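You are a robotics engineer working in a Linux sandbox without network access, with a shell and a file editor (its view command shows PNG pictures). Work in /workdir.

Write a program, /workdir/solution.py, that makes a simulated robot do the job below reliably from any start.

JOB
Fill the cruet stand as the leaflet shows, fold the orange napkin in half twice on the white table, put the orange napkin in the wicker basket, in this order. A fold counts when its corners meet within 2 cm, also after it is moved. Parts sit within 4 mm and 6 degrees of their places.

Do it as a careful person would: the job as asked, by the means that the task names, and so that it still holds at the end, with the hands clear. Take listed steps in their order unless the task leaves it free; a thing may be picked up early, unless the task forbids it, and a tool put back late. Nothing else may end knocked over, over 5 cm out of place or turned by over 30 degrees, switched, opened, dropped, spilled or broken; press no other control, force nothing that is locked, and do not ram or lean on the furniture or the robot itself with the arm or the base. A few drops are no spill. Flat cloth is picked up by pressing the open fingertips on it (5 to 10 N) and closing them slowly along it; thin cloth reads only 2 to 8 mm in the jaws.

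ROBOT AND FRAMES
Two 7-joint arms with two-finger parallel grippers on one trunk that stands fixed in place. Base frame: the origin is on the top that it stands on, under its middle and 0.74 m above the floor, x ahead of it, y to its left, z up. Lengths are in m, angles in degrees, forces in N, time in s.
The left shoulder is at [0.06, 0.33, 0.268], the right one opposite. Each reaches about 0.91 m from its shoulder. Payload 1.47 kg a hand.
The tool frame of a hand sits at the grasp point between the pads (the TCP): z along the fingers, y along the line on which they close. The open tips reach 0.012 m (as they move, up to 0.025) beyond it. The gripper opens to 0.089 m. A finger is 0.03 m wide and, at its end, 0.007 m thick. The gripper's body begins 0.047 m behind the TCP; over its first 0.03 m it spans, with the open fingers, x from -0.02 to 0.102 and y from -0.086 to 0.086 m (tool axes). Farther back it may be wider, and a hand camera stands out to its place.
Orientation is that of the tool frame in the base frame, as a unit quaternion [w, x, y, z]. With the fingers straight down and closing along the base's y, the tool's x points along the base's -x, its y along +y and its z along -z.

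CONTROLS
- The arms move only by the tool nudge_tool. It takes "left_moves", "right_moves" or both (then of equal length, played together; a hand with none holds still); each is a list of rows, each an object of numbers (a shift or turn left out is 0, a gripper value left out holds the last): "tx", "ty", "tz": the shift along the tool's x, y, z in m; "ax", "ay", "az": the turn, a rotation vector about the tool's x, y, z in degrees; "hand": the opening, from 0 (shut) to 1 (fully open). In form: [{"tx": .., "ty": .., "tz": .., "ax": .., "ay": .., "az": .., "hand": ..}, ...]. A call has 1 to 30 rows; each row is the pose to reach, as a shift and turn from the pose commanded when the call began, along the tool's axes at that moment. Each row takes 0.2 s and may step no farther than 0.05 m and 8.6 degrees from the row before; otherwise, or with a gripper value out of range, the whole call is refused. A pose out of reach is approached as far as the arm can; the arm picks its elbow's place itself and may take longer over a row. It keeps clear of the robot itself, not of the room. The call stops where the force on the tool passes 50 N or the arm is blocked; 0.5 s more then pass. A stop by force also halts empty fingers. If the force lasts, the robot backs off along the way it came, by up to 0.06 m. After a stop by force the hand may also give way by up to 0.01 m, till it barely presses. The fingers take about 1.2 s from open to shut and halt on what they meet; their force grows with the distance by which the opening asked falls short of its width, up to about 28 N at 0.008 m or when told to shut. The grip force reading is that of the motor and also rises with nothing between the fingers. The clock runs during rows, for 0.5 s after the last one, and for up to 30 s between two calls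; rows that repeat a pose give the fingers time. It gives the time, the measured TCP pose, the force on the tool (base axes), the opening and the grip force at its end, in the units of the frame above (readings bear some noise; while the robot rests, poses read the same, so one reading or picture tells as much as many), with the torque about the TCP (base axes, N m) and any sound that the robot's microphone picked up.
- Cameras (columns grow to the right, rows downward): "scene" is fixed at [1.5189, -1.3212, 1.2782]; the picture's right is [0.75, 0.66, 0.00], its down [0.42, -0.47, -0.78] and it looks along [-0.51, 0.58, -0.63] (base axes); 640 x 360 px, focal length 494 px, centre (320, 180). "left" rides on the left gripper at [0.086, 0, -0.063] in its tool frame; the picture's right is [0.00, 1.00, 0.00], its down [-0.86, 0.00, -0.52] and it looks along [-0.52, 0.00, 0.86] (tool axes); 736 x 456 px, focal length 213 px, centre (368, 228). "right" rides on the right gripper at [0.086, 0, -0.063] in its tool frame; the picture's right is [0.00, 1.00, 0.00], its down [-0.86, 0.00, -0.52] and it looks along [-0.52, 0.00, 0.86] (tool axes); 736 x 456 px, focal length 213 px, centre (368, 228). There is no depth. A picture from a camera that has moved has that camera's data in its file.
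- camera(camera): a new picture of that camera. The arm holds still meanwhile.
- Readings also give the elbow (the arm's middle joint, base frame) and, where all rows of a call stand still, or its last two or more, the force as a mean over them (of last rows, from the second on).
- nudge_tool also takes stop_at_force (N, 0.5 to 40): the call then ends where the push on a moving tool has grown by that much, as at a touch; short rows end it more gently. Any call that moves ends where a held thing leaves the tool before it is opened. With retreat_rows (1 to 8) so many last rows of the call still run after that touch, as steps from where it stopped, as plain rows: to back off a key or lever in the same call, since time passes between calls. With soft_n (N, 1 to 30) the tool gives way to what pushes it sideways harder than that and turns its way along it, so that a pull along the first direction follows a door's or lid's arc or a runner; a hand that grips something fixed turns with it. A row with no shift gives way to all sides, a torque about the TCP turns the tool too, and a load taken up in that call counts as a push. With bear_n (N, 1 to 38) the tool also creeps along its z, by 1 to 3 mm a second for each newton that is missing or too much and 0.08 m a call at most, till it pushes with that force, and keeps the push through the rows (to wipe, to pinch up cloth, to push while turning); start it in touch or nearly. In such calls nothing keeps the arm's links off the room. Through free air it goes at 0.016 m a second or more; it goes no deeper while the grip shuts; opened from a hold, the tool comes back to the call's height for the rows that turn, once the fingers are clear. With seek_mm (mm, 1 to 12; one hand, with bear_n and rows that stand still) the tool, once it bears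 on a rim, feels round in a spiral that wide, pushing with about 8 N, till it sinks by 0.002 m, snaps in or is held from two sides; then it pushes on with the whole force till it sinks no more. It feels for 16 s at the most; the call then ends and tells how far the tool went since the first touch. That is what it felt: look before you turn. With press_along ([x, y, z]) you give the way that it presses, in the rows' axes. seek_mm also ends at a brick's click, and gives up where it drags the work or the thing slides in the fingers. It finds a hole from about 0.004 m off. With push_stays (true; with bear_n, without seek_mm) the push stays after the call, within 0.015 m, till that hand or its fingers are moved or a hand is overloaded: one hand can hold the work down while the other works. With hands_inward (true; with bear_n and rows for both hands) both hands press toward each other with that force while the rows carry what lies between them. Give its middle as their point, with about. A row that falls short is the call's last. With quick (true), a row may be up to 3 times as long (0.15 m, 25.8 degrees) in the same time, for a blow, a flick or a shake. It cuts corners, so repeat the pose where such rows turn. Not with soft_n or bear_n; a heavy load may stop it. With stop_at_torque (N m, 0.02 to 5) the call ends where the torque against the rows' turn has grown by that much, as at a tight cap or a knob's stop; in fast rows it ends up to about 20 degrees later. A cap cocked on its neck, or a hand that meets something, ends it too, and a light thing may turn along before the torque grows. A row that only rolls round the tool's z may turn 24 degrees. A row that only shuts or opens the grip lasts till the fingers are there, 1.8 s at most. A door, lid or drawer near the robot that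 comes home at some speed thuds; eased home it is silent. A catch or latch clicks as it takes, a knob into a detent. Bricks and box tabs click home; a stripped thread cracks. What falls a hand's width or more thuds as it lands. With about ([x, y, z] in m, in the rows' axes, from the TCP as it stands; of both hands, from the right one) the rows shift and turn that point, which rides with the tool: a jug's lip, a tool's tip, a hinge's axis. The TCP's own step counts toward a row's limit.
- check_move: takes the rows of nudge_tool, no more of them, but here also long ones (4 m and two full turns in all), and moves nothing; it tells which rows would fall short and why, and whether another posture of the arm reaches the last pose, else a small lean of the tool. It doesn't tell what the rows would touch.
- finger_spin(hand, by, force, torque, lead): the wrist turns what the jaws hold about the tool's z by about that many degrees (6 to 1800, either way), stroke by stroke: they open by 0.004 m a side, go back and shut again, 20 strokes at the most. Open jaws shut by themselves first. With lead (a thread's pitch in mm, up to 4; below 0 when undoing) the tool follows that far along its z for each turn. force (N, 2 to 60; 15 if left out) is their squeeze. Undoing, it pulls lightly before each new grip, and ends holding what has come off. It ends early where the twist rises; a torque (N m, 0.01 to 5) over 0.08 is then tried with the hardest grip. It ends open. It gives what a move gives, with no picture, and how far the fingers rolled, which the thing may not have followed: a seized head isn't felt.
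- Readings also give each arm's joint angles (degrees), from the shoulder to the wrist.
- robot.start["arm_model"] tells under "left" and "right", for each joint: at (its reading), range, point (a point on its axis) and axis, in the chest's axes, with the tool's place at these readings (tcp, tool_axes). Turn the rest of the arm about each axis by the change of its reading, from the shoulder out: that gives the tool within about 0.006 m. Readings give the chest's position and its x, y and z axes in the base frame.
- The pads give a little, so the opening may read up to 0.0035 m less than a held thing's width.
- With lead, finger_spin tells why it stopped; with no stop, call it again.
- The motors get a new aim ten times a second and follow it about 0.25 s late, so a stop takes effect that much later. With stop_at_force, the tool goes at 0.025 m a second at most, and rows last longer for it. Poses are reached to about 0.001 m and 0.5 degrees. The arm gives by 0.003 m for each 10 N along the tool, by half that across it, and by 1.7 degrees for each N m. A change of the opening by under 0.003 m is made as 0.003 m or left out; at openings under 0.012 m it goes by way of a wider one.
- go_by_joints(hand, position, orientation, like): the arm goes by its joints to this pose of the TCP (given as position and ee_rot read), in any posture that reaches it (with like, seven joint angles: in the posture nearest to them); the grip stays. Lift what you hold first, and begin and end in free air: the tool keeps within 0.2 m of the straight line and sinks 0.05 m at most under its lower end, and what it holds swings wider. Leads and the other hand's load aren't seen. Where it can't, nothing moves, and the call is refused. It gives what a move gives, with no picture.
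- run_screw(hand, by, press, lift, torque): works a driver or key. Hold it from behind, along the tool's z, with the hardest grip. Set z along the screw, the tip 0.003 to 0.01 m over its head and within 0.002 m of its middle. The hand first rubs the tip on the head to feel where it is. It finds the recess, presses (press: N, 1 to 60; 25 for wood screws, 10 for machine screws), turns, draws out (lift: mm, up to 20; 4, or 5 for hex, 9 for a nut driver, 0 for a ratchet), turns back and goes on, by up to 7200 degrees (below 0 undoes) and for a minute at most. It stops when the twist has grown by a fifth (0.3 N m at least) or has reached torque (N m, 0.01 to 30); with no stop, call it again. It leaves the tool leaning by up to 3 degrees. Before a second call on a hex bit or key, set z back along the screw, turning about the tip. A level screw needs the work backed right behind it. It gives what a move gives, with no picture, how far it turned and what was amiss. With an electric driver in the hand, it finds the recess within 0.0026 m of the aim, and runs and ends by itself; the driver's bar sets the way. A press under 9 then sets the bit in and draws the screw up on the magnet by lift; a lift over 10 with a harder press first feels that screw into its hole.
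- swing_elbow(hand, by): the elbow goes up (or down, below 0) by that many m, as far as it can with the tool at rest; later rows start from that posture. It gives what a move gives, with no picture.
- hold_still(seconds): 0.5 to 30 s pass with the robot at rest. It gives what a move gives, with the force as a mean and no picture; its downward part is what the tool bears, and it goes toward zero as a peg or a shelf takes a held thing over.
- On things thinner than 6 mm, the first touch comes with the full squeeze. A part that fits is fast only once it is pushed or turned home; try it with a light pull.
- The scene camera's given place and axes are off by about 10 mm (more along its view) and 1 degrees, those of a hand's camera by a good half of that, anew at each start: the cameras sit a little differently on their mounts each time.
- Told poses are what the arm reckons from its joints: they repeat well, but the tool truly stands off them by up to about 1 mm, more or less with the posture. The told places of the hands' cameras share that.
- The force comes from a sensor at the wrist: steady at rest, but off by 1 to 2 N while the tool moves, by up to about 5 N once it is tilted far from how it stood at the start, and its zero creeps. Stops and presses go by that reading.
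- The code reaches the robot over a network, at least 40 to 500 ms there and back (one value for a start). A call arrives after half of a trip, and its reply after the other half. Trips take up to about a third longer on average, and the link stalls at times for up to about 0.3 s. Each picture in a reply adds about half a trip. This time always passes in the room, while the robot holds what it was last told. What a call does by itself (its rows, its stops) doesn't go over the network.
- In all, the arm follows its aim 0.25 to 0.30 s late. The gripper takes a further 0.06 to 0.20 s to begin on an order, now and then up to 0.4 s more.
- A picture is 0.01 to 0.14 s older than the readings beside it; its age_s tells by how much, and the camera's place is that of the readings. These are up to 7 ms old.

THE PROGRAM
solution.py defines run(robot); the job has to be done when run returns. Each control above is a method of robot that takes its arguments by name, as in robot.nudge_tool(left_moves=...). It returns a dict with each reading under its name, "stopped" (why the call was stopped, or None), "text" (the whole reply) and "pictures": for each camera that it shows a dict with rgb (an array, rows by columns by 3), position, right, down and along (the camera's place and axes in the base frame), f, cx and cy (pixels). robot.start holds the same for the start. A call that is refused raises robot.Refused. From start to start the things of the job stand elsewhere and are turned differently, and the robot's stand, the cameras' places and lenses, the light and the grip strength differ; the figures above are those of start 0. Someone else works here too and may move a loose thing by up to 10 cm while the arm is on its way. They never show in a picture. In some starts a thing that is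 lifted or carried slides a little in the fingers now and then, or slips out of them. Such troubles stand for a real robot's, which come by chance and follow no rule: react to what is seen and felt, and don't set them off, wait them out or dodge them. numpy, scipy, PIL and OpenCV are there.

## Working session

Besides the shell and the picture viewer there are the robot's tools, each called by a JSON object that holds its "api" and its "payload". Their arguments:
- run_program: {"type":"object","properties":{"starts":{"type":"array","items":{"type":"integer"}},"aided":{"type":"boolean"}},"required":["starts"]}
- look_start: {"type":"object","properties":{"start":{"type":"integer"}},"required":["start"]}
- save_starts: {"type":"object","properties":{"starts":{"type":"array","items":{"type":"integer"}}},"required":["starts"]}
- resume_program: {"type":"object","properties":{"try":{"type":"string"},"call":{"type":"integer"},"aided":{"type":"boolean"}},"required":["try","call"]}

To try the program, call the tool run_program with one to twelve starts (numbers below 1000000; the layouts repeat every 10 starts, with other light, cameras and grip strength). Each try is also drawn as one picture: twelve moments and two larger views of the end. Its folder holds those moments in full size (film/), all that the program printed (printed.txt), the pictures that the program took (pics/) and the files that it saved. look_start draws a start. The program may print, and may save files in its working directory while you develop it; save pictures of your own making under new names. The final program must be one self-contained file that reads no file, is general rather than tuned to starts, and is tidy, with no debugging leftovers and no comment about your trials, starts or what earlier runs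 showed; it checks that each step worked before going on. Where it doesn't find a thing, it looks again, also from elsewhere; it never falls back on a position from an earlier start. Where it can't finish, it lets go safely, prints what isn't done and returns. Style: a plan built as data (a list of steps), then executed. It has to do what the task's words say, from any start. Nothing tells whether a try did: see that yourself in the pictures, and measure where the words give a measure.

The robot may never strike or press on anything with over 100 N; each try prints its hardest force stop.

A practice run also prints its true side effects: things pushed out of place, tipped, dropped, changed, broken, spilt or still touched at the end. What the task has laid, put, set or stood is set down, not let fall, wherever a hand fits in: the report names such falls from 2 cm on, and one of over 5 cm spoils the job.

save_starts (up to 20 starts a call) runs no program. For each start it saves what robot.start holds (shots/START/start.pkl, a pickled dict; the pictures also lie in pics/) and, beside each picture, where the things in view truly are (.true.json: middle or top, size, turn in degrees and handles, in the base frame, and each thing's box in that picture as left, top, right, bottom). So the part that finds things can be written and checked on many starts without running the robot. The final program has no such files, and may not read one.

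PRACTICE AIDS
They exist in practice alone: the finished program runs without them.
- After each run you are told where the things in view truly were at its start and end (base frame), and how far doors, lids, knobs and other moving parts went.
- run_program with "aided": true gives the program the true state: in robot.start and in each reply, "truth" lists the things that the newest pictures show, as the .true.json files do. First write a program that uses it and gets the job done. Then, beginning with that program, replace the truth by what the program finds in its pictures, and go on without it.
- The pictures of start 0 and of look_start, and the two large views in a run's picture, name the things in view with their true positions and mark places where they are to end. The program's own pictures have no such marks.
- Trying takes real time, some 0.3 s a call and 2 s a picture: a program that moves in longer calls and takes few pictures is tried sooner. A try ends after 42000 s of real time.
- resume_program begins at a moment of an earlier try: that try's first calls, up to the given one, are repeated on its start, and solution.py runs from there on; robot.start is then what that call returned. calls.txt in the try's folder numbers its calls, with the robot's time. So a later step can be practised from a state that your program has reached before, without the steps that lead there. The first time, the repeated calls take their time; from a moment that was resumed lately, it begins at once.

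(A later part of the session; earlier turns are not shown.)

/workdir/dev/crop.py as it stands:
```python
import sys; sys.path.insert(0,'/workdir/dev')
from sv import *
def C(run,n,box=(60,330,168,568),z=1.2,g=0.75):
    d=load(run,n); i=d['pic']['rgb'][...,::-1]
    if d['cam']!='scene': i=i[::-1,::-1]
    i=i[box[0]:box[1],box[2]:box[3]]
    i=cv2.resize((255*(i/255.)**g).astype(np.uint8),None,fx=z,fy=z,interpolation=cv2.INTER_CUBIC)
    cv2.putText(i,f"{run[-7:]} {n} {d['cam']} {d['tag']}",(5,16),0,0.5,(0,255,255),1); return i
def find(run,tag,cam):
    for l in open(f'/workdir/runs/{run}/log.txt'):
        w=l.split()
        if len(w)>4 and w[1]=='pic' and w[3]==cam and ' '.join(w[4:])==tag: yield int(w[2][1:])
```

{"api": "run_program", "payload": {"starts": [0,1,2,3,4,5,6,7,8,9,10,12], "aided": true}}

```text
start 0: the program ran to its end; ended at 123 s after 72 calls; force stops 0; side effects: none; picture: runs/017_start0/film.png
truly, at the start (base frame, m): cruet stand middle [0.485, -0.145, 0.082], turned 90.0 degrees; table oil bottle middle [0.676, -0.338, 0.068], turned 81.0 degrees; green sauce bottle middle [0.765, -0.353, 0.068], turned 81.0 degrees; table vinegar bottle middle [0.587, -0.323, 0.068], turned 81.0 degrees; table salt shaker middle [0.629, -0.406, 0.037], turned 81.0 degrees; table pepper shaker middle [0.767, -0.429, 0.037], turned 81.0 degrees; table paprika shaker middle [0.56, -0.394, 0.037], turned 81.0 degrees; toothpick holder middle [0.698, -0.418, 0.037], turned 81.0 degrees; orange napkin middle [0.663, 0.375, 0.0], its own corners [[0.838, 0.196, 0.001], [0.839, 0.54, 0.001], [0.497, 0.547, 0.001], [0.496, 0.203, 0.001]], 100% lying open; white table top [0.39, -0.025, 0.0], turned 90.0 degrees; wicker basket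 inside top [0.7, 0.006, 0.004], turned 94.0 degrees; cruet leaflet middle [0.229, -0.368, 0.133], turned 86.0 degrees
truly, at the end (base frame, m): cruet stand middle [0.485, -0.145, 0.082], turned 90.0 degrees; table oil bottle middle [0.676, -0.338, 0.068], turned 81.0 degrees; green sauce bottle middle [0.765, -0.353, 0.068], turned 81.0 degrees; table vinegar bottle middle [0.587, -0.323, 0.068], turned 81.0 degrees; table salt shaker middle [0.629, -0.406, 0.037], turned 81.0 degrees; table pepper shaker middle [0.767, -0.429, 0.037], turned 81.0 degrees; table paprika shaker middle [0.56, -0.394, 0.037], turned 81.0 degrees; toothpick holder middle [0.698, -0.418, 0.037], turned 81.0 degrees; orange napkin middle [0.422, 0.131, 0.006], its own corners [[0.331, 0.205, 0.001], [0.368, 0.203, 0.021], [0.349, 0.207, 0.017], [0.331, 0.212, 0.001]], 25% lying open; white table top [0.39, -0.025, 0.0], turned 90.0 degrees; wicker basket inside top [0.7, 0.006, 0.004], turned 94.0 degrees; wicker basket middle [0.7, 0.006, 0.019], turned 94.0 degrees
truly, parts that move: burger press plunger slides from 0 (shut) to 85 (open) mm: -0 at the start, -0 to -0 on the way, -0 at the end; salad spinner basket turns from 0 (shut) to 360 (open) degrees: -0 at the start, -0 to -0 on the way, -0 at the end
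(1, 25, 0.006, 1, 0.001)
f1 it 0 gaps 251 261
FOLD1 held (-5,4) free (-4,2) z 19
turned held (-5,4) free (-4,3) z 18
f2 D 180 w 0.099 it 4 t [1.8, 1.8] o [0.0044, 0.0028]
 up held (2,4) free (-1,3) z 165
 low at (334,141) moved (0,0) E (13,-152)
TROUBLE f2:open the right hand fell short of its goal

start 1: the program ran to its end; ended at 180 s after 100 calls; force stops 0; side effects: none; picture: runs/017_start1/film.png
truly, at the start (base frame, m): cruet stand middle [0.485, -0.045, 0.082], turned 90.0 degrees; table oil bottle middle [0.684, -0.261, 0.068], turned 88.0 degrees; green sauce bottle middle [0.774, -0.265, 0.068], turned 88.0 degrees; table vinegar bottle middle [0.594, -0.257, 0.068], turned 88.0 degrees; table salt shaker middle [0.646, -0.334, 0.037], turned 88.0 degrees; table pepper shaker middle [0.785, -0.34, 0.037], turned 88.0 degrees; table paprika shaker middle [0.576, -0.331, 0.037], turned 88.0 degrees; toothpick holder middle [0.716, -0.337, 0.037], turned 88.0 degrees; orange napkin middle [0.612, 0.437, 0.0], its own corners [[0.8, 0.272, 0.001], [0.774, 0.615, 0.001], [0.433, 0.595, 0.001], [0.459, 0.252, 0.001]], 100% lying open; white table top [0.39, 0.075, 0.0], turned 90.0 degrees; wicker basket inside top [0.693, 0.087, 0.004], turned 91.0 degrees; cruet leaflet middle [0.27, -0.297, 0.133], turned 90.0 degrees
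truly, at the end (base frame, m): cruet stand middle [0.485, -0.045, 0.082], turned 90.0 degrees; table oil bottle middle [0.684, -0.261, 0.068], turned 88.0 degrees; green sauce bottle middle [0.774, -0.265, 0.068], turned 88.0 degrees; table vinegar bottle middle [0.594, -0.257, 0.068], turned 88.0 degrees; table salt shaker middle [0.646, -0.334, 0.037], turned 88.0 degrees; table pepper shaker middle [0.785, -0.34, 0.037], turned 88.0 degrees; table paprika shaker middle [0.576, -0.331, 0.037], turned 88.0 degrees; toothpick holder middle [0.716, -0.337, 0.037], turned 88.0 degrees; orange napkin middle [0.715, 0.077, 0.014], its own corners [[0.637, 0.17, 0.027], [0.649, 0.147, 0.005], [0.708, 0.01, 0.005], [0.645, 0.166, 0.025]], 24% lying open; white table top [0.39, 0.075, 0.0], turned 90.0 degrees; wicker basket inside top [0.693, 0.087, 0.004], turned 91.0 degrees; wicker basket middle [0.693, 0.087, 0.019], turned 91.0 degrees; brown cruet tray middle [0.682, -0.294, 0.006], turned 88.0 degrees
truly, parts that move: burger press plunger slides from 0 (shut) to 85 (open) mm: -0 at the start, -0 to -0 on the way, -0 at the end
(-1, 20, 0.012, -1, 0.001)
f1 it 1 gaps 253 258
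FOLD1 held (-3,9) free (-5,6) z 17
turned held (-4,10) free (-5,7) z 17
f2 D 171 w 0.099 it 5 t [1.8, 2.0] o [0.0046, 0.0038]
 up held (2,11) free (-4,7) z 168
 low at (347,223) moved (3,1) E (-5,-155)
FOLD2 held (-22,8) free (-3,7) h-f (17,6,17) max 34 z 24
c D -4 w 0.1 it 0 t [2.4, 2.8] o [0.0024, 0.0038]
 up held (-1,6) free (38,155,135) z 242
BASKET held (-8,4) free (-59,137) z 34

start 2: the program ran to its end; ended at 132 s after 64 calls; force stops 0; side effects: basket napkin is still touched; picture: runs/017_start2/film.png
truly, at the start (base frame, m): cruet stand middle [0.485, -0.249, 0.082], turned 91.0 degrees; table oil bottle middle [0.639, -0.441, 0.068], turned 93.0 degrees; green sauce bottle middle [0.729, -0.436, 0.068], turned 93.0 degrees; table vinegar bottle middle [0.549, -0.446, 0.068], turned 93.0 degrees; table salt shaker middle [0.608, -0.518, 0.037], turned 93.0 degrees; table pepper shaker middle [0.748, -0.51, 0.037], turned 93.0 degrees; table paprika shaker middle [0.538, -0.521, 0.037], turned 93.0 degrees; toothpick holder middle [0.678, -0.514, 0.037], turned 93.0 degrees; orange napkin middle [0.619, 0.246, 0.0], its own corners [[0.805, 0.078, 0.001], [0.784, 0.421, 0.001], [0.442, 0.407, 0.001], [0.463, 0.064, 0.001]], 100% lying open; white table top [0.39, -0.125, 0.0], turned 90.0 degrees; wicker basket inside top [0.699, -0.117, 0.004], turned 88.0 degrees; cruet leaflet middle [0.239, -0.46, 0.133], turned 93.0 degrees; wicker basket middle [0.699, -0.117, 0.019], turned 88.0 degrees
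truly, at the end (base frame, m): cruet stand middle [0.485, -0.249, 0.082], turned 91.0 degrees; table oil bottle middle [0.639, -0.441, 0.068], turned 93.0 degrees; green sauce bottle middle [0.729, -0.436, 0.068], turned 93.0 degrees; table vinegar bottle middle [0.549, -0.446, 0.068], turned 93.0 degrees; table salt shaker middle [0.608, -0.518, 0.037], turned 93.0 degrees; table pepper shaker middle [0.748, -0.51, 0.037], turned 93.0 degrees; table paprika shaker middle [0.538, -0.521, 0.037], turned 93.0 degrees; toothpick holder middle [0.678, -0.514, 0.037], turned 93.0 degrees; orange napkin middle [0.474, 0.028, 0.041], its own corners [[0.326, 0.107, 0.001], [0.568, -0.03, 0.011], [0.56, 0.117, 0.142], [0.341, 0.136, 0.001]], 39% lying open; white table top [0.39, -0.125, 0.0], turned 90.0 degrees; wicker basket inside top [0.699, -0.117, 0.004], turned 88.0 degrees; wicker basket middle [0.699, -0.117, 0.019], turned 88.0 degrees
truly, parts that move: burger press plunger slides from 0 (shut) to 85 (open) mm: -0 at the start, -0 to -0 on the way, -0 at the end; salad spinner basket turns from 0 (shut) to 360 (open) degrees: -0 at the start, -0 to -0 on the way, -0 at the end
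(1, 40, 0.006, 1, 0)
f1 it 2 gaps 268 257
FOLD1 held (8,3) free (12,30) z 18
turned held (9,4) free (11,30) z 18
f2 D 180 w 0.101 it 5 t [1.7, 1.8] o [0.0024, 0.0127]
 up held (-14,146,131) free (15,29) z 162
TROUBLE f2:up layer lost

start 3: the program ran to its end; ended at 169 s after 99 calls; force stops 0; side effects: none; picture: runs/017_start3/film.png
truly, at the start (base frame, m): cruet stand middle [0.466, 0.052, 0.082], turned 91.0 degrees; table oil bottle middle [0.665, -0.168, 0.068], turned 87.0 degrees; green sauce bottle middle [0.755, -0.174, 0.068], turned 87.0 degrees; table vinegar bottle middle [0.575, -0.163, 0.068], turned 87.0 degrees; table salt shaker middle [0.626, -0.241, 0.037], turned 87.0 degrees; table pepper shaker middle [0.766, -0.249, 0.037], turned 87.0 degrees; table paprika shaker middle [0.556, -0.237, 0.037], turned 87.0 degrees; toothpick holder middle [0.696, -0.245, 0.037], turned 87.0 degrees; orange napkin middle [0.645, 0.561, 0.0], its own corners [[0.838, 0.402, 0.001], [0.802, 0.743, 0.001], [0.461, 0.714, 0.001], [0.497, 0.372, 0.001]], 100% lying open; white table top [0.39, 0.175, 0.0], turned 90.0 degrees; wicker basket inside top [0.71, 0.126, 0.004], turned 93.0 degrees
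truly, at the end (base frame, m): cruet stand middle [0.466, 0.052, 0.082], turned 91.0 degrees; table oil bottle middle [0.665, -0.168, 0.068], turned 87.0 degrees; green sauce bottle middle [0.755, -0.174, 0.068], turned 87.0 degrees; table salt shaker middle [0.626, -0.241, 0.037], turned 87.0 degrees; table pepper shaker middle [0.766, -0.249, 0.037], turned 87.0 degrees; toothpick holder middle [0.696, -0.245, 0.037], turned 87.0 degrees; orange napkin middle [0.726, 0.119, 0.013], its own corners [[0.649, 0.206, 0.026], [0.665, 0.191, 0.005], [0.693, 0.101, 0.005], [0.655, 0.201, 0.028]], 22% lying open; white table top [0.39, 0.175, 0.0], turned 90.0 degrees; wicker basket inside top [0.709, 0.126, 0.004], turned 93.0 degrees; wicker basket middle [0.709, 0.126, 0.019], turned 93.0 degrees; brown cruet tray middle [0.663, -0.201, 0.006], turned 87.0 degrees
truly, parts that move: burger press plunger slides from 0 (shut) to 85 (open) mm: -0 at the start, -0 to -0 on the way, -0 at the end
(-1, 20, 0.006, 1, 0.002)
f1 it 2 gaps 256 260
FOLD1 held (-4,9) free (-5,5) z 17
turned held (-5,10) free (-5,5) z 17
f2 D 174 w 0.097 it 4 t [1.4, 2.0] o [0.0039, 0.0039]
 up held (2,9) free (-3,5) z 163
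 low at (346,325) moved (7,2) E (-9,-155)
FOLD2 held (-19,12) free (-3,6) h-f (18,2,16) max 34 z 30
c D -7 w 0.1 it 0 t [2.6, 2.8] o [0.0035, 0.0035]
 up held (-1,9) free (32,124,53) z 234
BASKET held (-6,5) free (-28,90) z 41

start 4: the program ran to its end; ended at 163 s after 102 calls; force stops 0; side effects: none; picture: runs/017_start4/film.png
truly, at the start (base frame, m): cruet stand middle [0.485, 0.005, 0.082], turned 90.0 degrees; table oil bottle middle [0.636, -0.18, 0.068], turned 98.0 degrees; green sauce bottle middle [0.725, -0.168, 0.068], turned 98.0 degrees; table vinegar bottle middle [0.547, -0.192, 0.068], turned 98.0 degrees; table salt shaker middle [0.611, -0.259, 0.037], turned 98.0 degrees; table pepper shaker middle [0.75, -0.241, 0.037], turned 98.0 degrees; table paprika shaker middle [0.542, -0.269, 0.037], turned 98.0 degrees; toothpick holder middle [0.68, -0.25, 0.037], turned 98.0 degrees; orange napkin middle [0.647, 0.527, 0.0], its own corners [[0.813, 0.339, 0.001], [0.831, 0.683, 0.001], [0.49, 0.707, 0.001], [0.472, 0.363, 0.001]], 100% lying open; white table top [0.39, 0.125, 0.0], turned 90.0 degrees; wicker basket inside top [0.699, 0.159, 0.004], turned 95.0 degrees; cruet leaflet middle [0.252, -0.215, 0.133], turned 87.0 degrees
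truly, at the end (base frame, m): cruet stand middle [0.485, 0.005, 0.082], turned 90.0 degrees; table oil bottle middle [0.636, -0.18, 0.068], turned 98.0 degrees; green sauce bottle middle [0.725, -0.168, 0.068], turned 98.0 degrees; table vinegar bottle middle [0.547, -0.192, 0.068], turned 98.0 degrees; table salt shaker middle [0.611, -0.259, 0.037], turned 98.0 degrees; table pepper shaker middle [0.75, -0.241, 0.037], turned 98.0 degrees; table paprika shaker middle [0.542, -0.269, 0.037], turned 98.0 degrees; toothpick holder middle [0.68, -0.25, 0.037], turned 98.0 degrees; orange napkin middle [0.698, 0.133, 0.012], its own corners [[0.656, 0.213, 0.005], [0.642, 0.215, 0.032], [0.632, 0.211, 0.025], [0.632, 0.221, 0.005]], 24% lying open; white table top [0.39, 0.125, 0.0], turned 90.0 degrees; wicker basket inside top [0.699, 0.159, 0.004], turned 95.0 degrees; wicker basket middle [0.699, 0.159, 0.019], turned 95.0 degrees; brown cruet tray middle [0.64, -0.213, 0.006], turned 98.0 degrees
truly, parts that move: burger press plunger slides from 0 (shut) to 85 (open) mm: -0 at the start, -0 to -0 on the way, -0 at the end; salad spinner basket turns from 0 (shut) to 360 (open) degrees: -0 at the start, -0 to -0 on the way, -0 at the end
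(1, 10, 0.012, -1, 0)
f1 it 0 gaps 255 257
FOLD1 held (-5,-1) free (-4,2) z 21
turned held (-4,-1) free (-3,2) z 19
f2 D -178 w 0.1 it 3 t [1.7, 1.8] o [0.0035, 0.0107]
 up held (0,0) free (1,2) z 164
 low at (330,292) moved (0,0) E (15,-151)
FOLD2 held (-26,1,-7) free (2,3) h-f (18,-7,16) max 38 z 34
c D 5 w 0.096 it 3 t [2.2, 3.0] o [0.0067, 0.0035]
 up held (-5,-4) free (-1,6) h-f (2,-10,30) max 32 z 249
BASKET held (-10,-4,-7) free (-24,8) h-f (-7,-4,24) max 31 z 38

start 5: the program ran to its end; ended at 171 s after 98 calls; force stops 0; side effects: none; picture: runs/017_start5/film.png
truly, at the start (base frame, m): cruet stand middle [0.485, -0.095, 0.082], turned 90.0 degrees; table oil bottle middle [0.651, -0.292, 0.068], turned 80.0 degrees; green sauce bottle middle [0.739, -0.307, 0.068], turned 80.0 degrees; table vinegar bottle middle [0.562, -0.276, 0.068], turned 80.0 degrees; table salt shaker middle [0.603, -0.36, 0.037], turned 80.0 degrees; table pepper shaker middle [0.741, -0.384, 0.037], turned 80.0 degrees; table paprika shaker middle [0.534, -0.348, 0.037], turned 80.0 degrees; toothpick holder middle [0.672, -0.372, 0.037], turned 80.0 degrees; orange napkin middle [0.665, 0.389, 0.0], its own corners [[0.834, 0.204, 0.001], [0.846, 0.547, 0.001], [0.505, 0.567, 0.001], [0.492, 0.223, 0.001]], 100% lying open; white table top [0.39, 0.025, 0.0], turned 90.0 degrees; wicker basket inside top [0.706, -0.007, 0.004], turned 98.0 degrees; cruet leaflet middle [0.249, -0.325, 0.133], turned 100.0 degrees
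truly, at the end (base frame, m): cruet stand middle [0.485, -0.095, 0.082], turned 90.0 degrees; table oil bottle middle [0.651, -0.292, 0.068], turned 80.0 degrees; green sauce bottle middle [0.739, -0.307, 0.068], turned 80.0 degrees; table vinegar bottle middle [0.562, -0.276, 0.068], turned 80.0 degrees; table salt shaker middle [0.603, -0.36, 0.037], turned 80.0 degrees; table pepper shaker middle [0.741, -0.384, 0.037], turned 80.0 degrees; table paprika shaker middle [0.534, -0.348, 0.037], turned 80.0 degrees; toothpick holder middle [0.672, -0.372, 0.037], turned 80.0 degrees; orange napkin middle [0.722, -0.011, 0.01], its own corners [[0.64, 0.062, 0.03], [0.649, 0.053, 0.005], [0.658, 0.048, 0.005], [0.647, 0.062, 0.031]], 23% lying open; white table top [0.39, 0.025, 0.0], turned 90.0 degrees; wicker basket inside top [0.706, -0.007, 0.004], turned 98.0 degrees; wicker basket middle [0.706, -0.007, 0.019], turned 98.0 degrees; brown cruet tray middle [0.645, -0.324, 0.006], turned 80.0 degrees
truly, parts that move: burger press plunger slides from 0 (shut) to 85 (open) mm: -0 at the start, -0 to -0 on the way, -0 at the end
(-1, 10, 0.012, 0, 0.001)
f1 it 2 gaps 256 259
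FOLD1 held (-4,9) free (-6,6) z 17
turned held (-5,10) free (-5,6) z 18
f2 D 173 w 0.095 it 3 t [1.3, 1.9] o [0.0036, 0.0132]
 up held (0,-5,18) free (-4,7) z 160
 low at (342,203) moved (0,0) E (-9,-155)
FOLD2 held (-24,3,-18) free (-4,7) h-f (16,3,9) max 35 z 25
c D -2 w 0.1 it 1 t [2.6, 3.0] o [0.0043, 0.004]
 up held (-7,4) free (-1,9) h-f (-1,12,29) max 34 z 238
BASKET held (-7,0) free (-9,5) h-f (-10,12,26) max 33 z 36

start 6: the program ran to its end; ended at 101 s after 41 calls; force stops 0; side effects: none; picture: runs/017_start6/film.png
truly, at the start (base frame, m): cruet stand middle [0.485, -0.145, 0.082], turned 90.0 degrees; table oil bottle middle [0.662, -0.338, 0.068], turned 80.0 degrees; green sauce bottle middle [0.75, -0.353, 0.068], turned 80.0 degrees; table vinegar bottle middle [0.573, -0.323, 0.068], turned 80.0 degrees; table salt shaker middle [0.615, -0.406, 0.037], turned 80.0 degrees; table pepper shaker middle [0.753, -0.429, 0.037], turned 80.0 degrees; table paprika shaker middle [0.546, -0.395, 0.037], turned 80.0 degrees; toothpick holder middle [0.684, -0.418, 0.037], turned 80.0 degrees; orange napkin middle [0.582, 0.348, 0.0], its own corners [[0.793, 0.213, 0.001], [0.716, 0.548, 0.001], [0.381, 0.478, 0.001], [0.458, 0.143, 0.001]], 100% lying open; white table top [0.39, -0.025, 0.0], turned 90.0 degrees; wicker basket inside top [0.693, -0.042, 0.004], turned 92.0 degrees; cruet leaflet middle [0.254, -0.394, 0.133], turned 90.0 degrees
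truly, at the end (base frame, m): cruet stand middle [0.485, -0.145, 0.082], turned 90.0 degrees; table oil bottle middle [0.662, -0.338, 0.068], turned 80.0 degrees; green sauce bottle middle [0.75, -0.353, 0.068], turned 80.0 degrees; table vinegar bottle middle [0.573, -0.323, 0.068], turned 80.0 degrees; table salt shaker middle [0.615, -0.406, 0.037], turned 80.0 degrees; table pepper shaker middle [0.753, -0.429, 0.037], turned 80.0 degrees; table paprika shaker middle [0.546, -0.395, 0.037], turned 80.0 degrees; toothpick holder middle [0.684, -0.418, 0.037], turned 80.0 degrees; orange napkin middle [0.334, 0.14, 0.002], its own corners [[0.505, 0.221, 0.002], [0.171, 0.226, 0.001], [0.176, 0.22, 0.001], [0.509, 0.21, 0.001]], 47% lying open; white table top [0.39, -0.025, 0.0], turned 90.0 degrees; wicker basket inside top [0.693, -0.042, 0.004], turned 92.0 degrees; cruet leaflet middle [0.254, -0.394, 0.133], turned 90.0 degrees; wicker basket middle [0.693, -0.042, 0.019], turned 92.0 degrees; brown cruet tray middle [0.656, -0.371, 0.006], turned 80.0 degrees
truly, parts that move: burger press plunger slides from 0 (shut) to 85 (open) mm: -0 at the start, -0 to -0 on the way, -0 at the end
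(-1, 25, 0.012, 0, 0.002)
f1 it 0 gaps 251 255
FOLD1 held (-4,10) free (-6,6) z 17
TROUBLE turn stopped in row 3 (left hand): the held thing left the tool; the commanded pose is now the measured one

start 7: the program ran to its end; ended at 151 s after 95 calls; force stops 0; side effects: none; picture: runs/017_start7/film.png
truly, at the start (base frame, m): cruet stand middle [0.485, -0.145, 0.082], turned 90.0 degrees; table oil bottle middle [0.654, -0.334, 0.068], turned 94.0 degrees; green sauce bottle middle [0.744, -0.328, 0.068], turned 94.0 degrees; table vinegar bottle middle [0.565, -0.341, 0.068], turned 94.0 degrees; table salt shaker middle [0.625, -0.412, 0.037], turned 94.0 degrees; table pepper shaker middle [0.764, -0.402, 0.037], turned 94.0 degrees; table paprika shaker middle [0.555, -0.416, 0.037], turned 94.0 degrees; toothpick holder middle [0.694, -0.407, 0.037], turned 94.0 degrees; orange napkin middle [0.653, 0.349, 0.0], its own corners [[0.836, 0.179, 0.001], [0.821, 0.522, 0.001], [0.479, 0.513, 0.001], [0.494, 0.17, 0.001]], 100% lying open; white table top [0.39, -0.025, 0.0], turned 90.0 degrees; wicker basket inside top [0.694, -0.009, 0.004], turned 88.0 degrees
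truly, at the end (base frame, m): cruet stand middle [0.485, -0.145, 0.082], turned 90.0 degrees; table oil bottle middle [0.654, -0.334, 0.068], turned 94.0 degrees; green sauce bottle middle [0.744, -0.328, 0.068], turned 94.0 degrees; table vinegar bottle middle [0.565, -0.341, 0.068], turned 94.0 degrees; table salt shaker middle [0.625, -0.412, 0.037], turned 94.0 degrees; table pepper shaker middle [0.764, -0.402, 0.037], turned 94.0 degrees; table paprika shaker middle [0.555, -0.416, 0.037], turned 94.0 degrees; toothpick holder middle [0.694, -0.407, 0.037], turned 94.0 degrees; orange napkin middle [0.706, -0.019, 0.01], its own corners [[0.623, 0.049, 0.005], [0.641, 0.058, 0.016], [0.622, 0.055, 0.008], [0.622, 0.059, 0.005]], 26% lying open; white table top [0.39, -0.025, 0.0], turned 90.0 degrees; wicker basket inside top [0.694, -0.009, 0.004], turned 88.0 degrees; wicker basket middle [0.694, -0.009, 0.019], turned 88.0 degrees; brown cruet tray middle [0.657, -0.367, 0.006], turned 94.0 degrees
truly, parts that move: burger press plunger slides from 0 (shut) to 85 (open) mm: -0 at the start, -0 to -0 on the way, -0 at the end; salad spinner basket turns from 0 (shut) to 360 (open) degrees: -0 at the start, -0 to -0 on the way, -0 at the end
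(1, 0, 0.014, -1, 0.001)
f1 it 0 gaps 249 259
FOLD1 held (-4,3) free (-3,3) z 20
turned held (-5,4) free (-3,3) z 19
f2 D -179 w 0.099 it 1 t [1.7, 1.8] o [0.0036, 0.0128]
 up held (0,6,7) free (0,4) z 162
 low at (335,157) moved (0,0) E (7,-152)
FOLD2 held (-24,5) free (0,5) h-f (21,-6,18) max 40 z 40
c D 4 w 0.092 it 3 t [1.9, 2.9] o [0.006, 0.0044]
 up held (-4,6,-12) free (0,12) h-f (2,0,21) max 28 z 234
BASKET held (-19,-3,-8) free (-1,10) h-f (9,3,7) max 22 z 32

start 8: the program ran to its end; ended at 182 s after 93 calls; force stops 0; side effects: basket napkin is still touched; picture: runs/017_start8/film.png
truly, at the start (base frame, m): cruet stand middle [0.472, -0.242, 0.082], turned 89.0 degrees; table oil bottle middle [0.676, -0.435, 0.068], turned 96.0 degrees; green sauce bottle middle [0.765, -0.425, 0.068], turned 96.0 degrees; table vinegar bottle middle [0.586, -0.445, 0.068], turned 96.0 degrees; table salt shaker middle [0.649, -0.514, 0.037], turned 96.0 degrees; table pepper shaker middle [0.788, -0.498, 0.037], turned 96.0 degrees; table paprika shaker middle [0.58, -0.521, 0.037], turned 96.0 degrees; toothpick holder middle [0.719, -0.506, 0.037], turned 96.0 degrees; orange napkin middle [0.638, 0.286, 0.0], its own corners [[0.808, 0.102, 0.001], [0.818, 0.445, 0.001], [0.477, 0.463, 0.001], [0.466, 0.119, 0.001]], 100% lying open; white table top [0.39, -0.125, 0.0], turned 90.0 degrees; wicker basket inside top [0.697, -0.11, 0.004], turned 100.0 degrees; cruet leaflet middle [0.269, -0.472, 0.133], turned 95.0 degrees; wicker basket middle [0.697, -0.11, 0.019], turned 100.0 degrees
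truly, at the end (base frame, m): cruet stand middle [0.472, -0.242, 0.082], turned 89.0 degrees; table oil bottle middle [0.676, -0.435, 0.068], turned 96.0 degrees; green sauce bottle middle [0.765, -0.425, 0.068], turned 96.0 degrees; table vinegar bottle middle [0.586, -0.445, 0.068], turned 96.0 degrees; table salt shaker middle [0.649, -0.514, 0.037], turned 96.0 degrees; table pepper shaker middle [0.788, -0.498, 0.037], turned 96.0 degrees; table paprika shaker middle [0.58, -0.521, 0.037], turned 96.0 degrees; toothpick holder middle [0.719, -0.506, 0.037], turned 96.0 degrees; orange napkin middle [0.718, -0.07, 0.149], its own corners [[0.703, 0.021, 0.223], [0.706, 0.012, 0.194], [0.69, -0.11, 0.117], [0.707, 0.007, 0.227]], 10% lying open; white table top [0.39, -0.125, 0.0], turned 90.0 degrees; wicker basket inside top [0.697, -0.11, 0.004], turned 100.0 degrees; wicker basket middle [0.697, -0.11, 0.019], turned 100.0 degrees; brown cruet tray middle [0.679, -0.468, 0.006], turned 96.0 degrees
truly, parts that move: burger press plunger slides from 0 (shut) to 85 (open) mm: -0 at the start, -0 to -0 on the way, -0 at the end
(-1, 30, 0.006, 0, 0)
f1 it 2 gaps 254 259
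FOLD1 held (-4,10) free (-7,7) z 19
turned held (-6,12) free (-6,7) z 18
f2 D 174 w 0.099 it 3 t [1.6, 2.0] o [0.0116, 0.0097]
 up held (11,10,19) free (-6,7) z 177
 low at (345,30) moved (3,1) E (-6,-155)
FOLD2 held (-13,11) free (-6,8) h-f (22,-4,18) max 38 z 29
c D -1 w 0.095 it 1 t [2.6, 2.7] o [0.0032, 0.0065]
 up held (-6,14) free (32,110,82) z 233
TROUBLE c:up the right hand fell short of its goal

start 9: the program ran to its end; ended at 149 s after 92 calls; force stops 0; side effects: basket napkin is still touched; picture: runs/017_start9/film.png
truly, at the start (base frame, m): cruet stand middle [0.464, -0.236, 0.082], turned 92.0 degrees; table oil bottle middle [0.669, -0.44, 0.068], turned 94.0 degrees; green sauce bottle middle [0.759, -0.433, 0.068], turned 94.0 degrees; table vinegar bottle middle [0.579, -0.446, 0.068], turned 94.0 degrees; table salt shaker middle [0.639, -0.517, 0.037], turned 94.0 degrees; table pepper shaker middle [0.779, -0.507, 0.037], turned 94.0 degrees; table paprika shaker middle [0.57, -0.522, 0.037], turned 94.0 degrees; toothpick holder middle [0.709, -0.512, 0.037], turned 94.0 degrees; orange napkin middle [0.611, 0.243, 0.0], its own corners [[0.772, 0.051, 0.001], [0.798, 0.394, 0.001], [0.458, 0.427, 0.001], [0.432, 0.084, 0.001]], 100% lying open; white table top [0.39, -0.125, 0.0], turned 90.0 degrees; wicker basket inside top [0.706, -0.089, 0.004], turned 88.0 degrees; cruet leaflet middle [0.261, -0.465, 0.133], turned 93.0 degrees
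truly, at the end (base frame, m): cruet stand middle [0.464, -0.236, 0.082], turned 92.0 degrees; table oil bottle middle [0.669, -0.44, 0.068], turned 94.0 degrees; green sauce bottle middle [0.759, -0.433, 0.068], turned 94.0 degrees; table vinegar bottle middle [0.579, -0.446, 0.068], turned 94.0 degrees; table salt shaker middle [0.639, -0.517, 0.037], turned 94.0 degrees; table pepper shaker middle [0.779, -0.507, 0.037], turned 94.0 degrees; table paprika shaker middle [0.57, -0.522, 0.037], turned 94.0 degrees; toothpick holder middle [0.709, -0.512, 0.037], turned 94.0 degrees; orange napkin middle [0.775, -0.091, 0.158], its own corners [[0.716, -0.089, 0.127], [0.768, -0.006, 0.229], [0.76, -0.007, 0.217], [0.762, -0.009, 0.211]], 10% lying open; white table top [0.39, -0.125, 0.0], turned 90.0 degrees; wicker basket inside top [0.706, -0.089, 0.004], turned 88.0 degrees; wicker basket middle [0.706, -0.089, 0.019], turned 88.0 degrees; brown cruet tray middle [0.671, -0.473, 0.006], turned 94.0 degrees
truly, parts that move: burger press plunger slides from 0 (shut) to 85 (open) mm: -0 at the start, -0 to -0 on the way, -0 at the end; salad spinner basket turns from 0 (shut) to 360 (open) degrees: -0 at the start, -0 to -0 on the way, -0 at the end
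(1, 20, 0.02, 0, 0.002)
f1 it 2 gaps 256 262
FOLD1 held (-5,3) free (-4,2) z 19
turned held (-5,4) free (-3,2) z 18
f2 D -179 w 0.1 it 2 t [1.7, 2.2] o [0.0044, 0.0036]
 up held (1,4) free (-1,2) z 162
 low at (338,42) moved (1,0) E (11,-151)
FOLD2 held (-21,5,-7) free (-1,3) h-f (17,-10,16) max 36 z 44
c D 2 w 0.095 it 1 t [2.8, 2.9] o [0.0128, 0.006]
 up held (-11,0,-8) free (56,89,87) z 247
TROUBLE c:up the right hand fell short of its goal

start 10: the program ran to its end; ended at 95 s after 41 calls; force stops 0; side effects: none; picture: runs/017_start10/film.png
truly, at the start (base frame, m): cruet stand middle [0.485, -0.145, 0.082], turned 90.0 degrees; table oil bottle middle [0.676, -0.338, 0.068], turned 81.0 degrees; green sauce bottle middle [0.765, -0.353, 0.068], turned 81.0 degrees; table vinegar bottle middle [0.587, -0.323, 0.068], turned 81.0 degrees; table salt shaker middle [0.629, -0.406, 0.037], turned 81.0 degrees; table pepper shaker middle [0.767, -0.429, 0.037], turned 81.0 degrees; table paprika shaker middle [0.56, -0.394, 0.037], turned 81.0 degrees; toothpick holder middle [0.698, -0.418, 0.037], turned 81.0 degrees; orange napkin middle [0.663, 0.375, 0.0], its own corners [[0.838, 0.196, 0.001], [0.839, 0.54, 0.001], [0.497, 0.547, 0.001], [0.496, 0.203, 0.001]], 100% lying open; white table top [0.39, -0.025, 0.0], turned 90.0 degrees; wicker basket inside top [0.7, 0.006, 0.004], turned 94.0 degrees; cruet leaflet middle [0.229, -0.368, 0.133], turned 86.0 degrees; wicker basket middle [0.7, 0.006, 0.019], turned 94.0 degrees
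truly, at the end (base frame, m): cruet stand middle [0.485, -0.145, 0.082], turned 90.0 degrees; table oil bottle middle [0.676, -0.338, 0.068], turned 81.0 degrees; green sauce bottle middle [0.765, -0.353, 0.068], turned 81.0 degrees; table vinegar bottle middle [0.587, -0.323, 0.068], turned 81.0 degrees; table salt shaker middle [0.629, -0.406, 0.037], turned 81.0 degrees; table pepper shaker middle [0.767, -0.429, 0.037], turned 81.0 degrees; table paprika shaker middle [0.56, -0.394, 0.037], turned 81.0 degrees; toothpick holder middle [0.698, -0.418, 0.037], turned 81.0 degrees; orange napkin middle [0.333, 0.144, 0.003], its own corners [[0.507, 0.219, 0.002], [0.169, 0.225, 0.001], [0.167, 0.222, 0.001], [0.504, 0.218, 0.001]], 49% lying open; white table top [0.39, -0.025, 0.0], turned 90.0 degrees; wicker basket inside top [0.7, 0.006, 0.004], turned 94.0 degrees; cruet leaflet middle [0.229, -0.368, 0.133], turned 86.0 degrees; wicker basket middle [0.7, 0.006, 0.019], turned 94.0 degrees; brown cruet tray middle [0.671, -0.37, 0.006], turned 81.0 degrees
truly, parts that move: burger press plunger slides from 0 (shut) to 85 (open) mm: -0 at the start, -0 to -0 on the way, -0 at the end
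(-1, 15, 0.006, -1, 0)
f1 it 0 gaps 251 260
FOLD1 held (4,8) free (2,3) z 32
TROUBLE turn stopped in row 3 (left hand): the held thing left the tool; the commanded pose is now the measured one

start 12: the program ran to its end; ended at 175 s after 96 calls; force stops 0; side effects: basket napkin is still touched; picture: runs/017_start12/film.png
truly, at the start (base frame, m): cruet stand middle [0.485, -0.249, 0.082], turned 91.0 degrees; table oil bottle middle [0.639, -0.441, 0.068], turned 93.0 degrees; green sauce bottle middle [0.729, -0.436, 0.068], turned 93.0 degrees; table vinegar bottle middle [0.549, -0.446, 0.068], turned 93.0 degrees; table salt shaker middle [0.608, -0.518, 0.037], turned 93.0 degrees; table pepper shaker middle [0.748, -0.51, 0.037], turned 93.0 degrees; table paprika shaker middle [0.538, -0.521, 0.037], turned 93.0 degrees; toothpick holder middle [0.678, -0.514, 0.037], turned 93.0 degrees; orange napkin middle [0.619, 0.246, 0.0], its own corners [[0.805, 0.078, 0.001], [0.784, 0.421, 0.001], [0.442, 0.407, 0.001], [0.463, 0.064, 0.001]], 100% lying open; white table top [0.39, -0.125, 0.0], turned 90.0 degrees; wicker basket inside top [0.699, -0.117, 0.004], turned 88.0 degrees; cruet leaflet middle [0.239, -0.46, 0.133], turned 93.0 degrees
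truly, at the end (base frame, m): cruet stand middle [0.485, -0.249, 0.082], turned 91.0 degrees; table oil bottle middle [0.639, -0.441, 0.068], turned 93.0 degrees; green sauce bottle middle [0.729, -0.436, 0.068], turned 93.0 degrees; table vinegar bottle middle [0.549, -0.446, 0.068], turned 93.0 degrees; table salt shaker middle [0.608, -0.518, 0.037], turned 93.0 degrees; table pepper shaker middle [0.748, -0.51, 0.037], turned 93.0 degrees; table paprika shaker middle [0.538, -0.521, 0.037], turned 93.0 degrees; toothpick holder middle [0.678, -0.514, 0.037], turned 93.0 degrees; orange napkin middle [0.754, -0.108, 0.146], its own corners [[0.741, -0.018, 0.201], [0.741, -0.023, 0.205], [0.667, -0.121, 0.081], [0.736, -0.016, 0.23]], 13% lying open; white table top [0.39, -0.125, 0.0], turned 90.0 degrees; wicker basket inside top [0.699, -0.117, 0.004], turned 88.0 degrees; wicker basket middle [0.699, -0.117, 0.019], turned 88.0 degrees; brown cruet tray middle [0.641, -0.474, 0.006], turned 93.0 degrees
truly, parts that move: burger press plunger slides from 0 (shut) to 85 (open) mm: -0 at the start, -0 to -0 on the way, -0 at the end
(-1, 40, 0.012, 1, 0.001)
f1 it 3 gaps 254 259
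FOLD1 held (-4,10) free (-6,6) z 18
turned held (-5,11) free (-5,6) z 17
f2 D 174 w 0.099 it 4 t [1.5, 1.9] o [0.0045, 0.0105]
 up held (7,6,17) free (-5,6) z 171
 low at (342,36) moved (0,0) E (-1,-155)
FOLD2 held (-18,4,-17) free (-5,6) h-f (9,-1,11) max 28 z 27
c D 1 w 0.103 it 2 t [2.8, 2.9] o [0.0032, 0.0035]
 up held (-2,-2,-30) free (66,95,131) z 236
TROUBLE c:up the right hand fell short of its goal
```

```bash
cd /workdir; cat dev/tags.py; python dev/tags.py 4 1.0 60,400,130,610 017,1,4,7/f2:near,f2:down,f2:open,f2:done/l
```

```text
import sys; sys.path.insert(0,'/workdir/dev')
from crop import *
# usage: tags.py cols zoom box run:tag:cam ...
cols=int(sys.argv[1]); z=float(sys.argv[2]); box=tuple(map(int,sys.argv[3].split(','))); ims=[]
for a in sys.argv[4:]:
    runs,tags,cams=a.split('/')
    for r in runs.split(',')[1:]:
        run=runs.split(',')[0]+'_start'+r
        for t in tags.split(','):
            for c in cams.split(','):
                for n in find(run,t,{'l':'left','r':'right','s':'scene'}[c]): ims.append(C(run,n,box,z))
cv2.imwrite('/workdir/view/a.png',mont(ims,cols))
```

View /workdir/view/a.png

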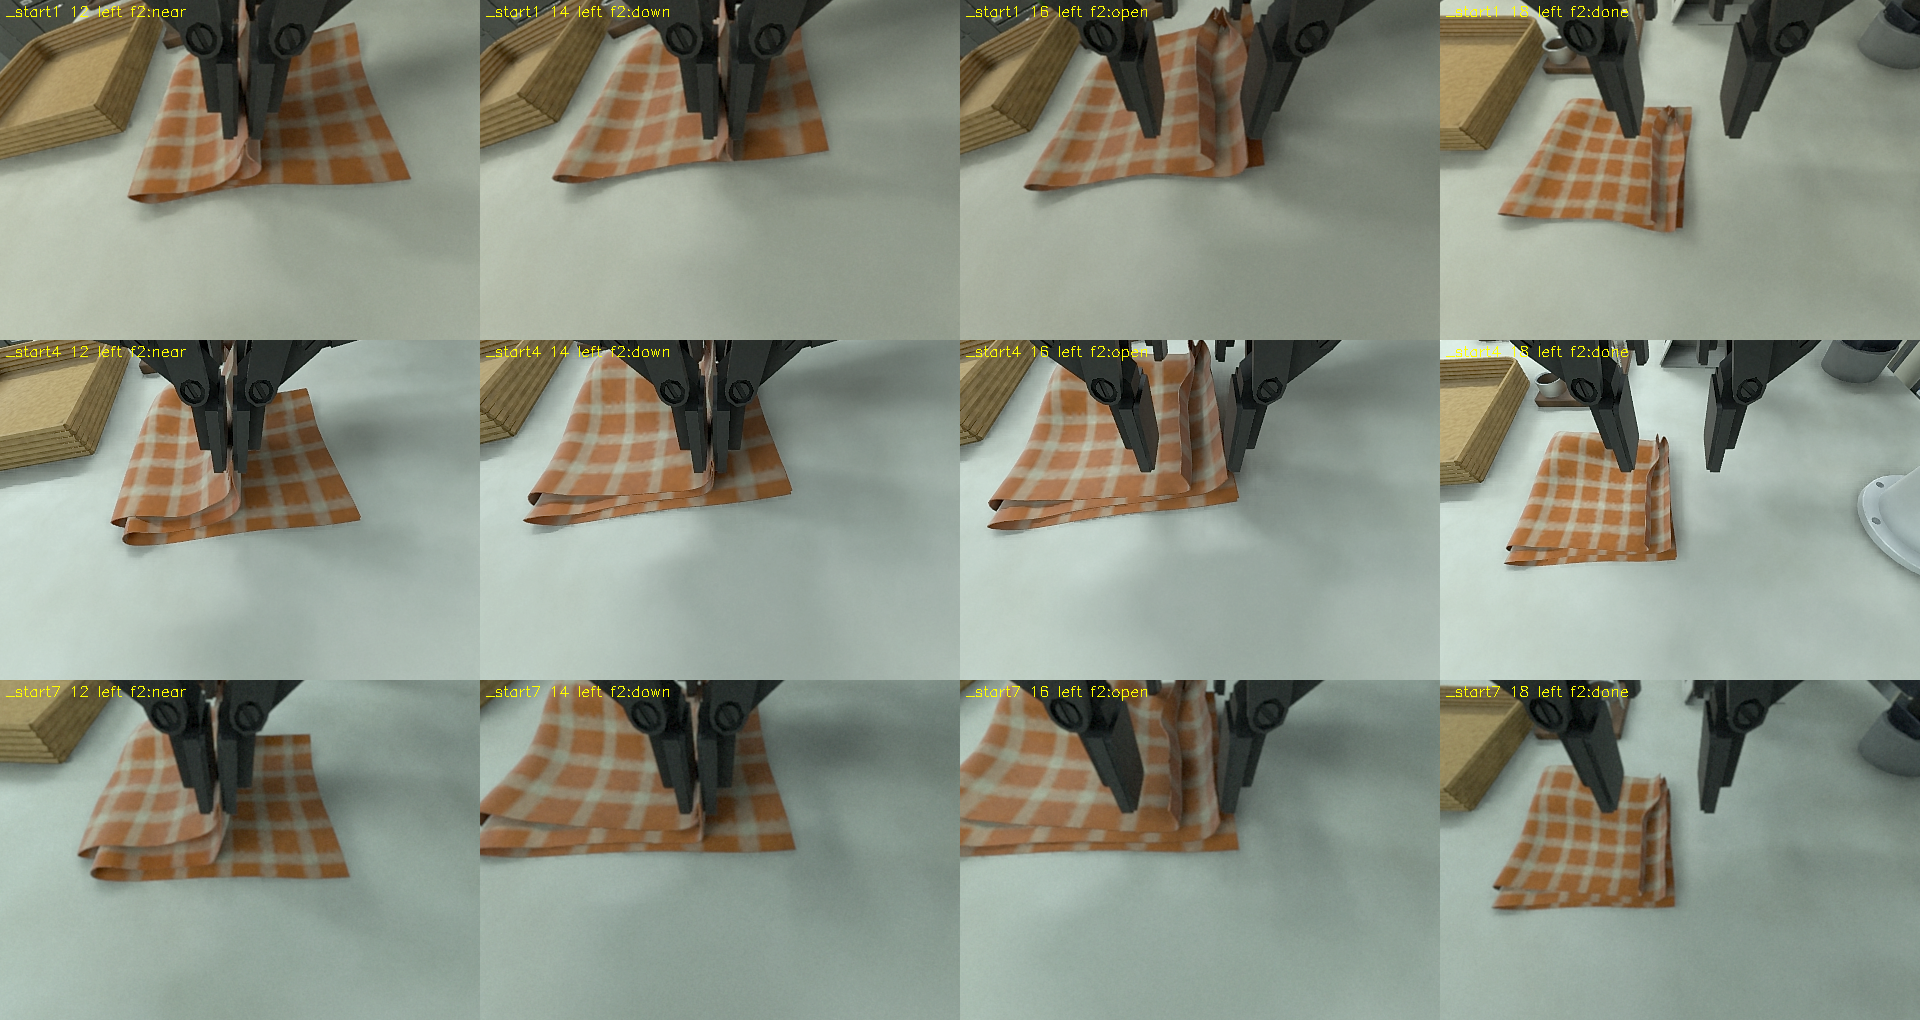

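```bash
cd /workdir; python dev/tags.py 4 1.4 80,300,200,540 017,1,4,7,9/f2:pinched,f2:down,f2:open,f2:done/r
```

```text
(no output)
```

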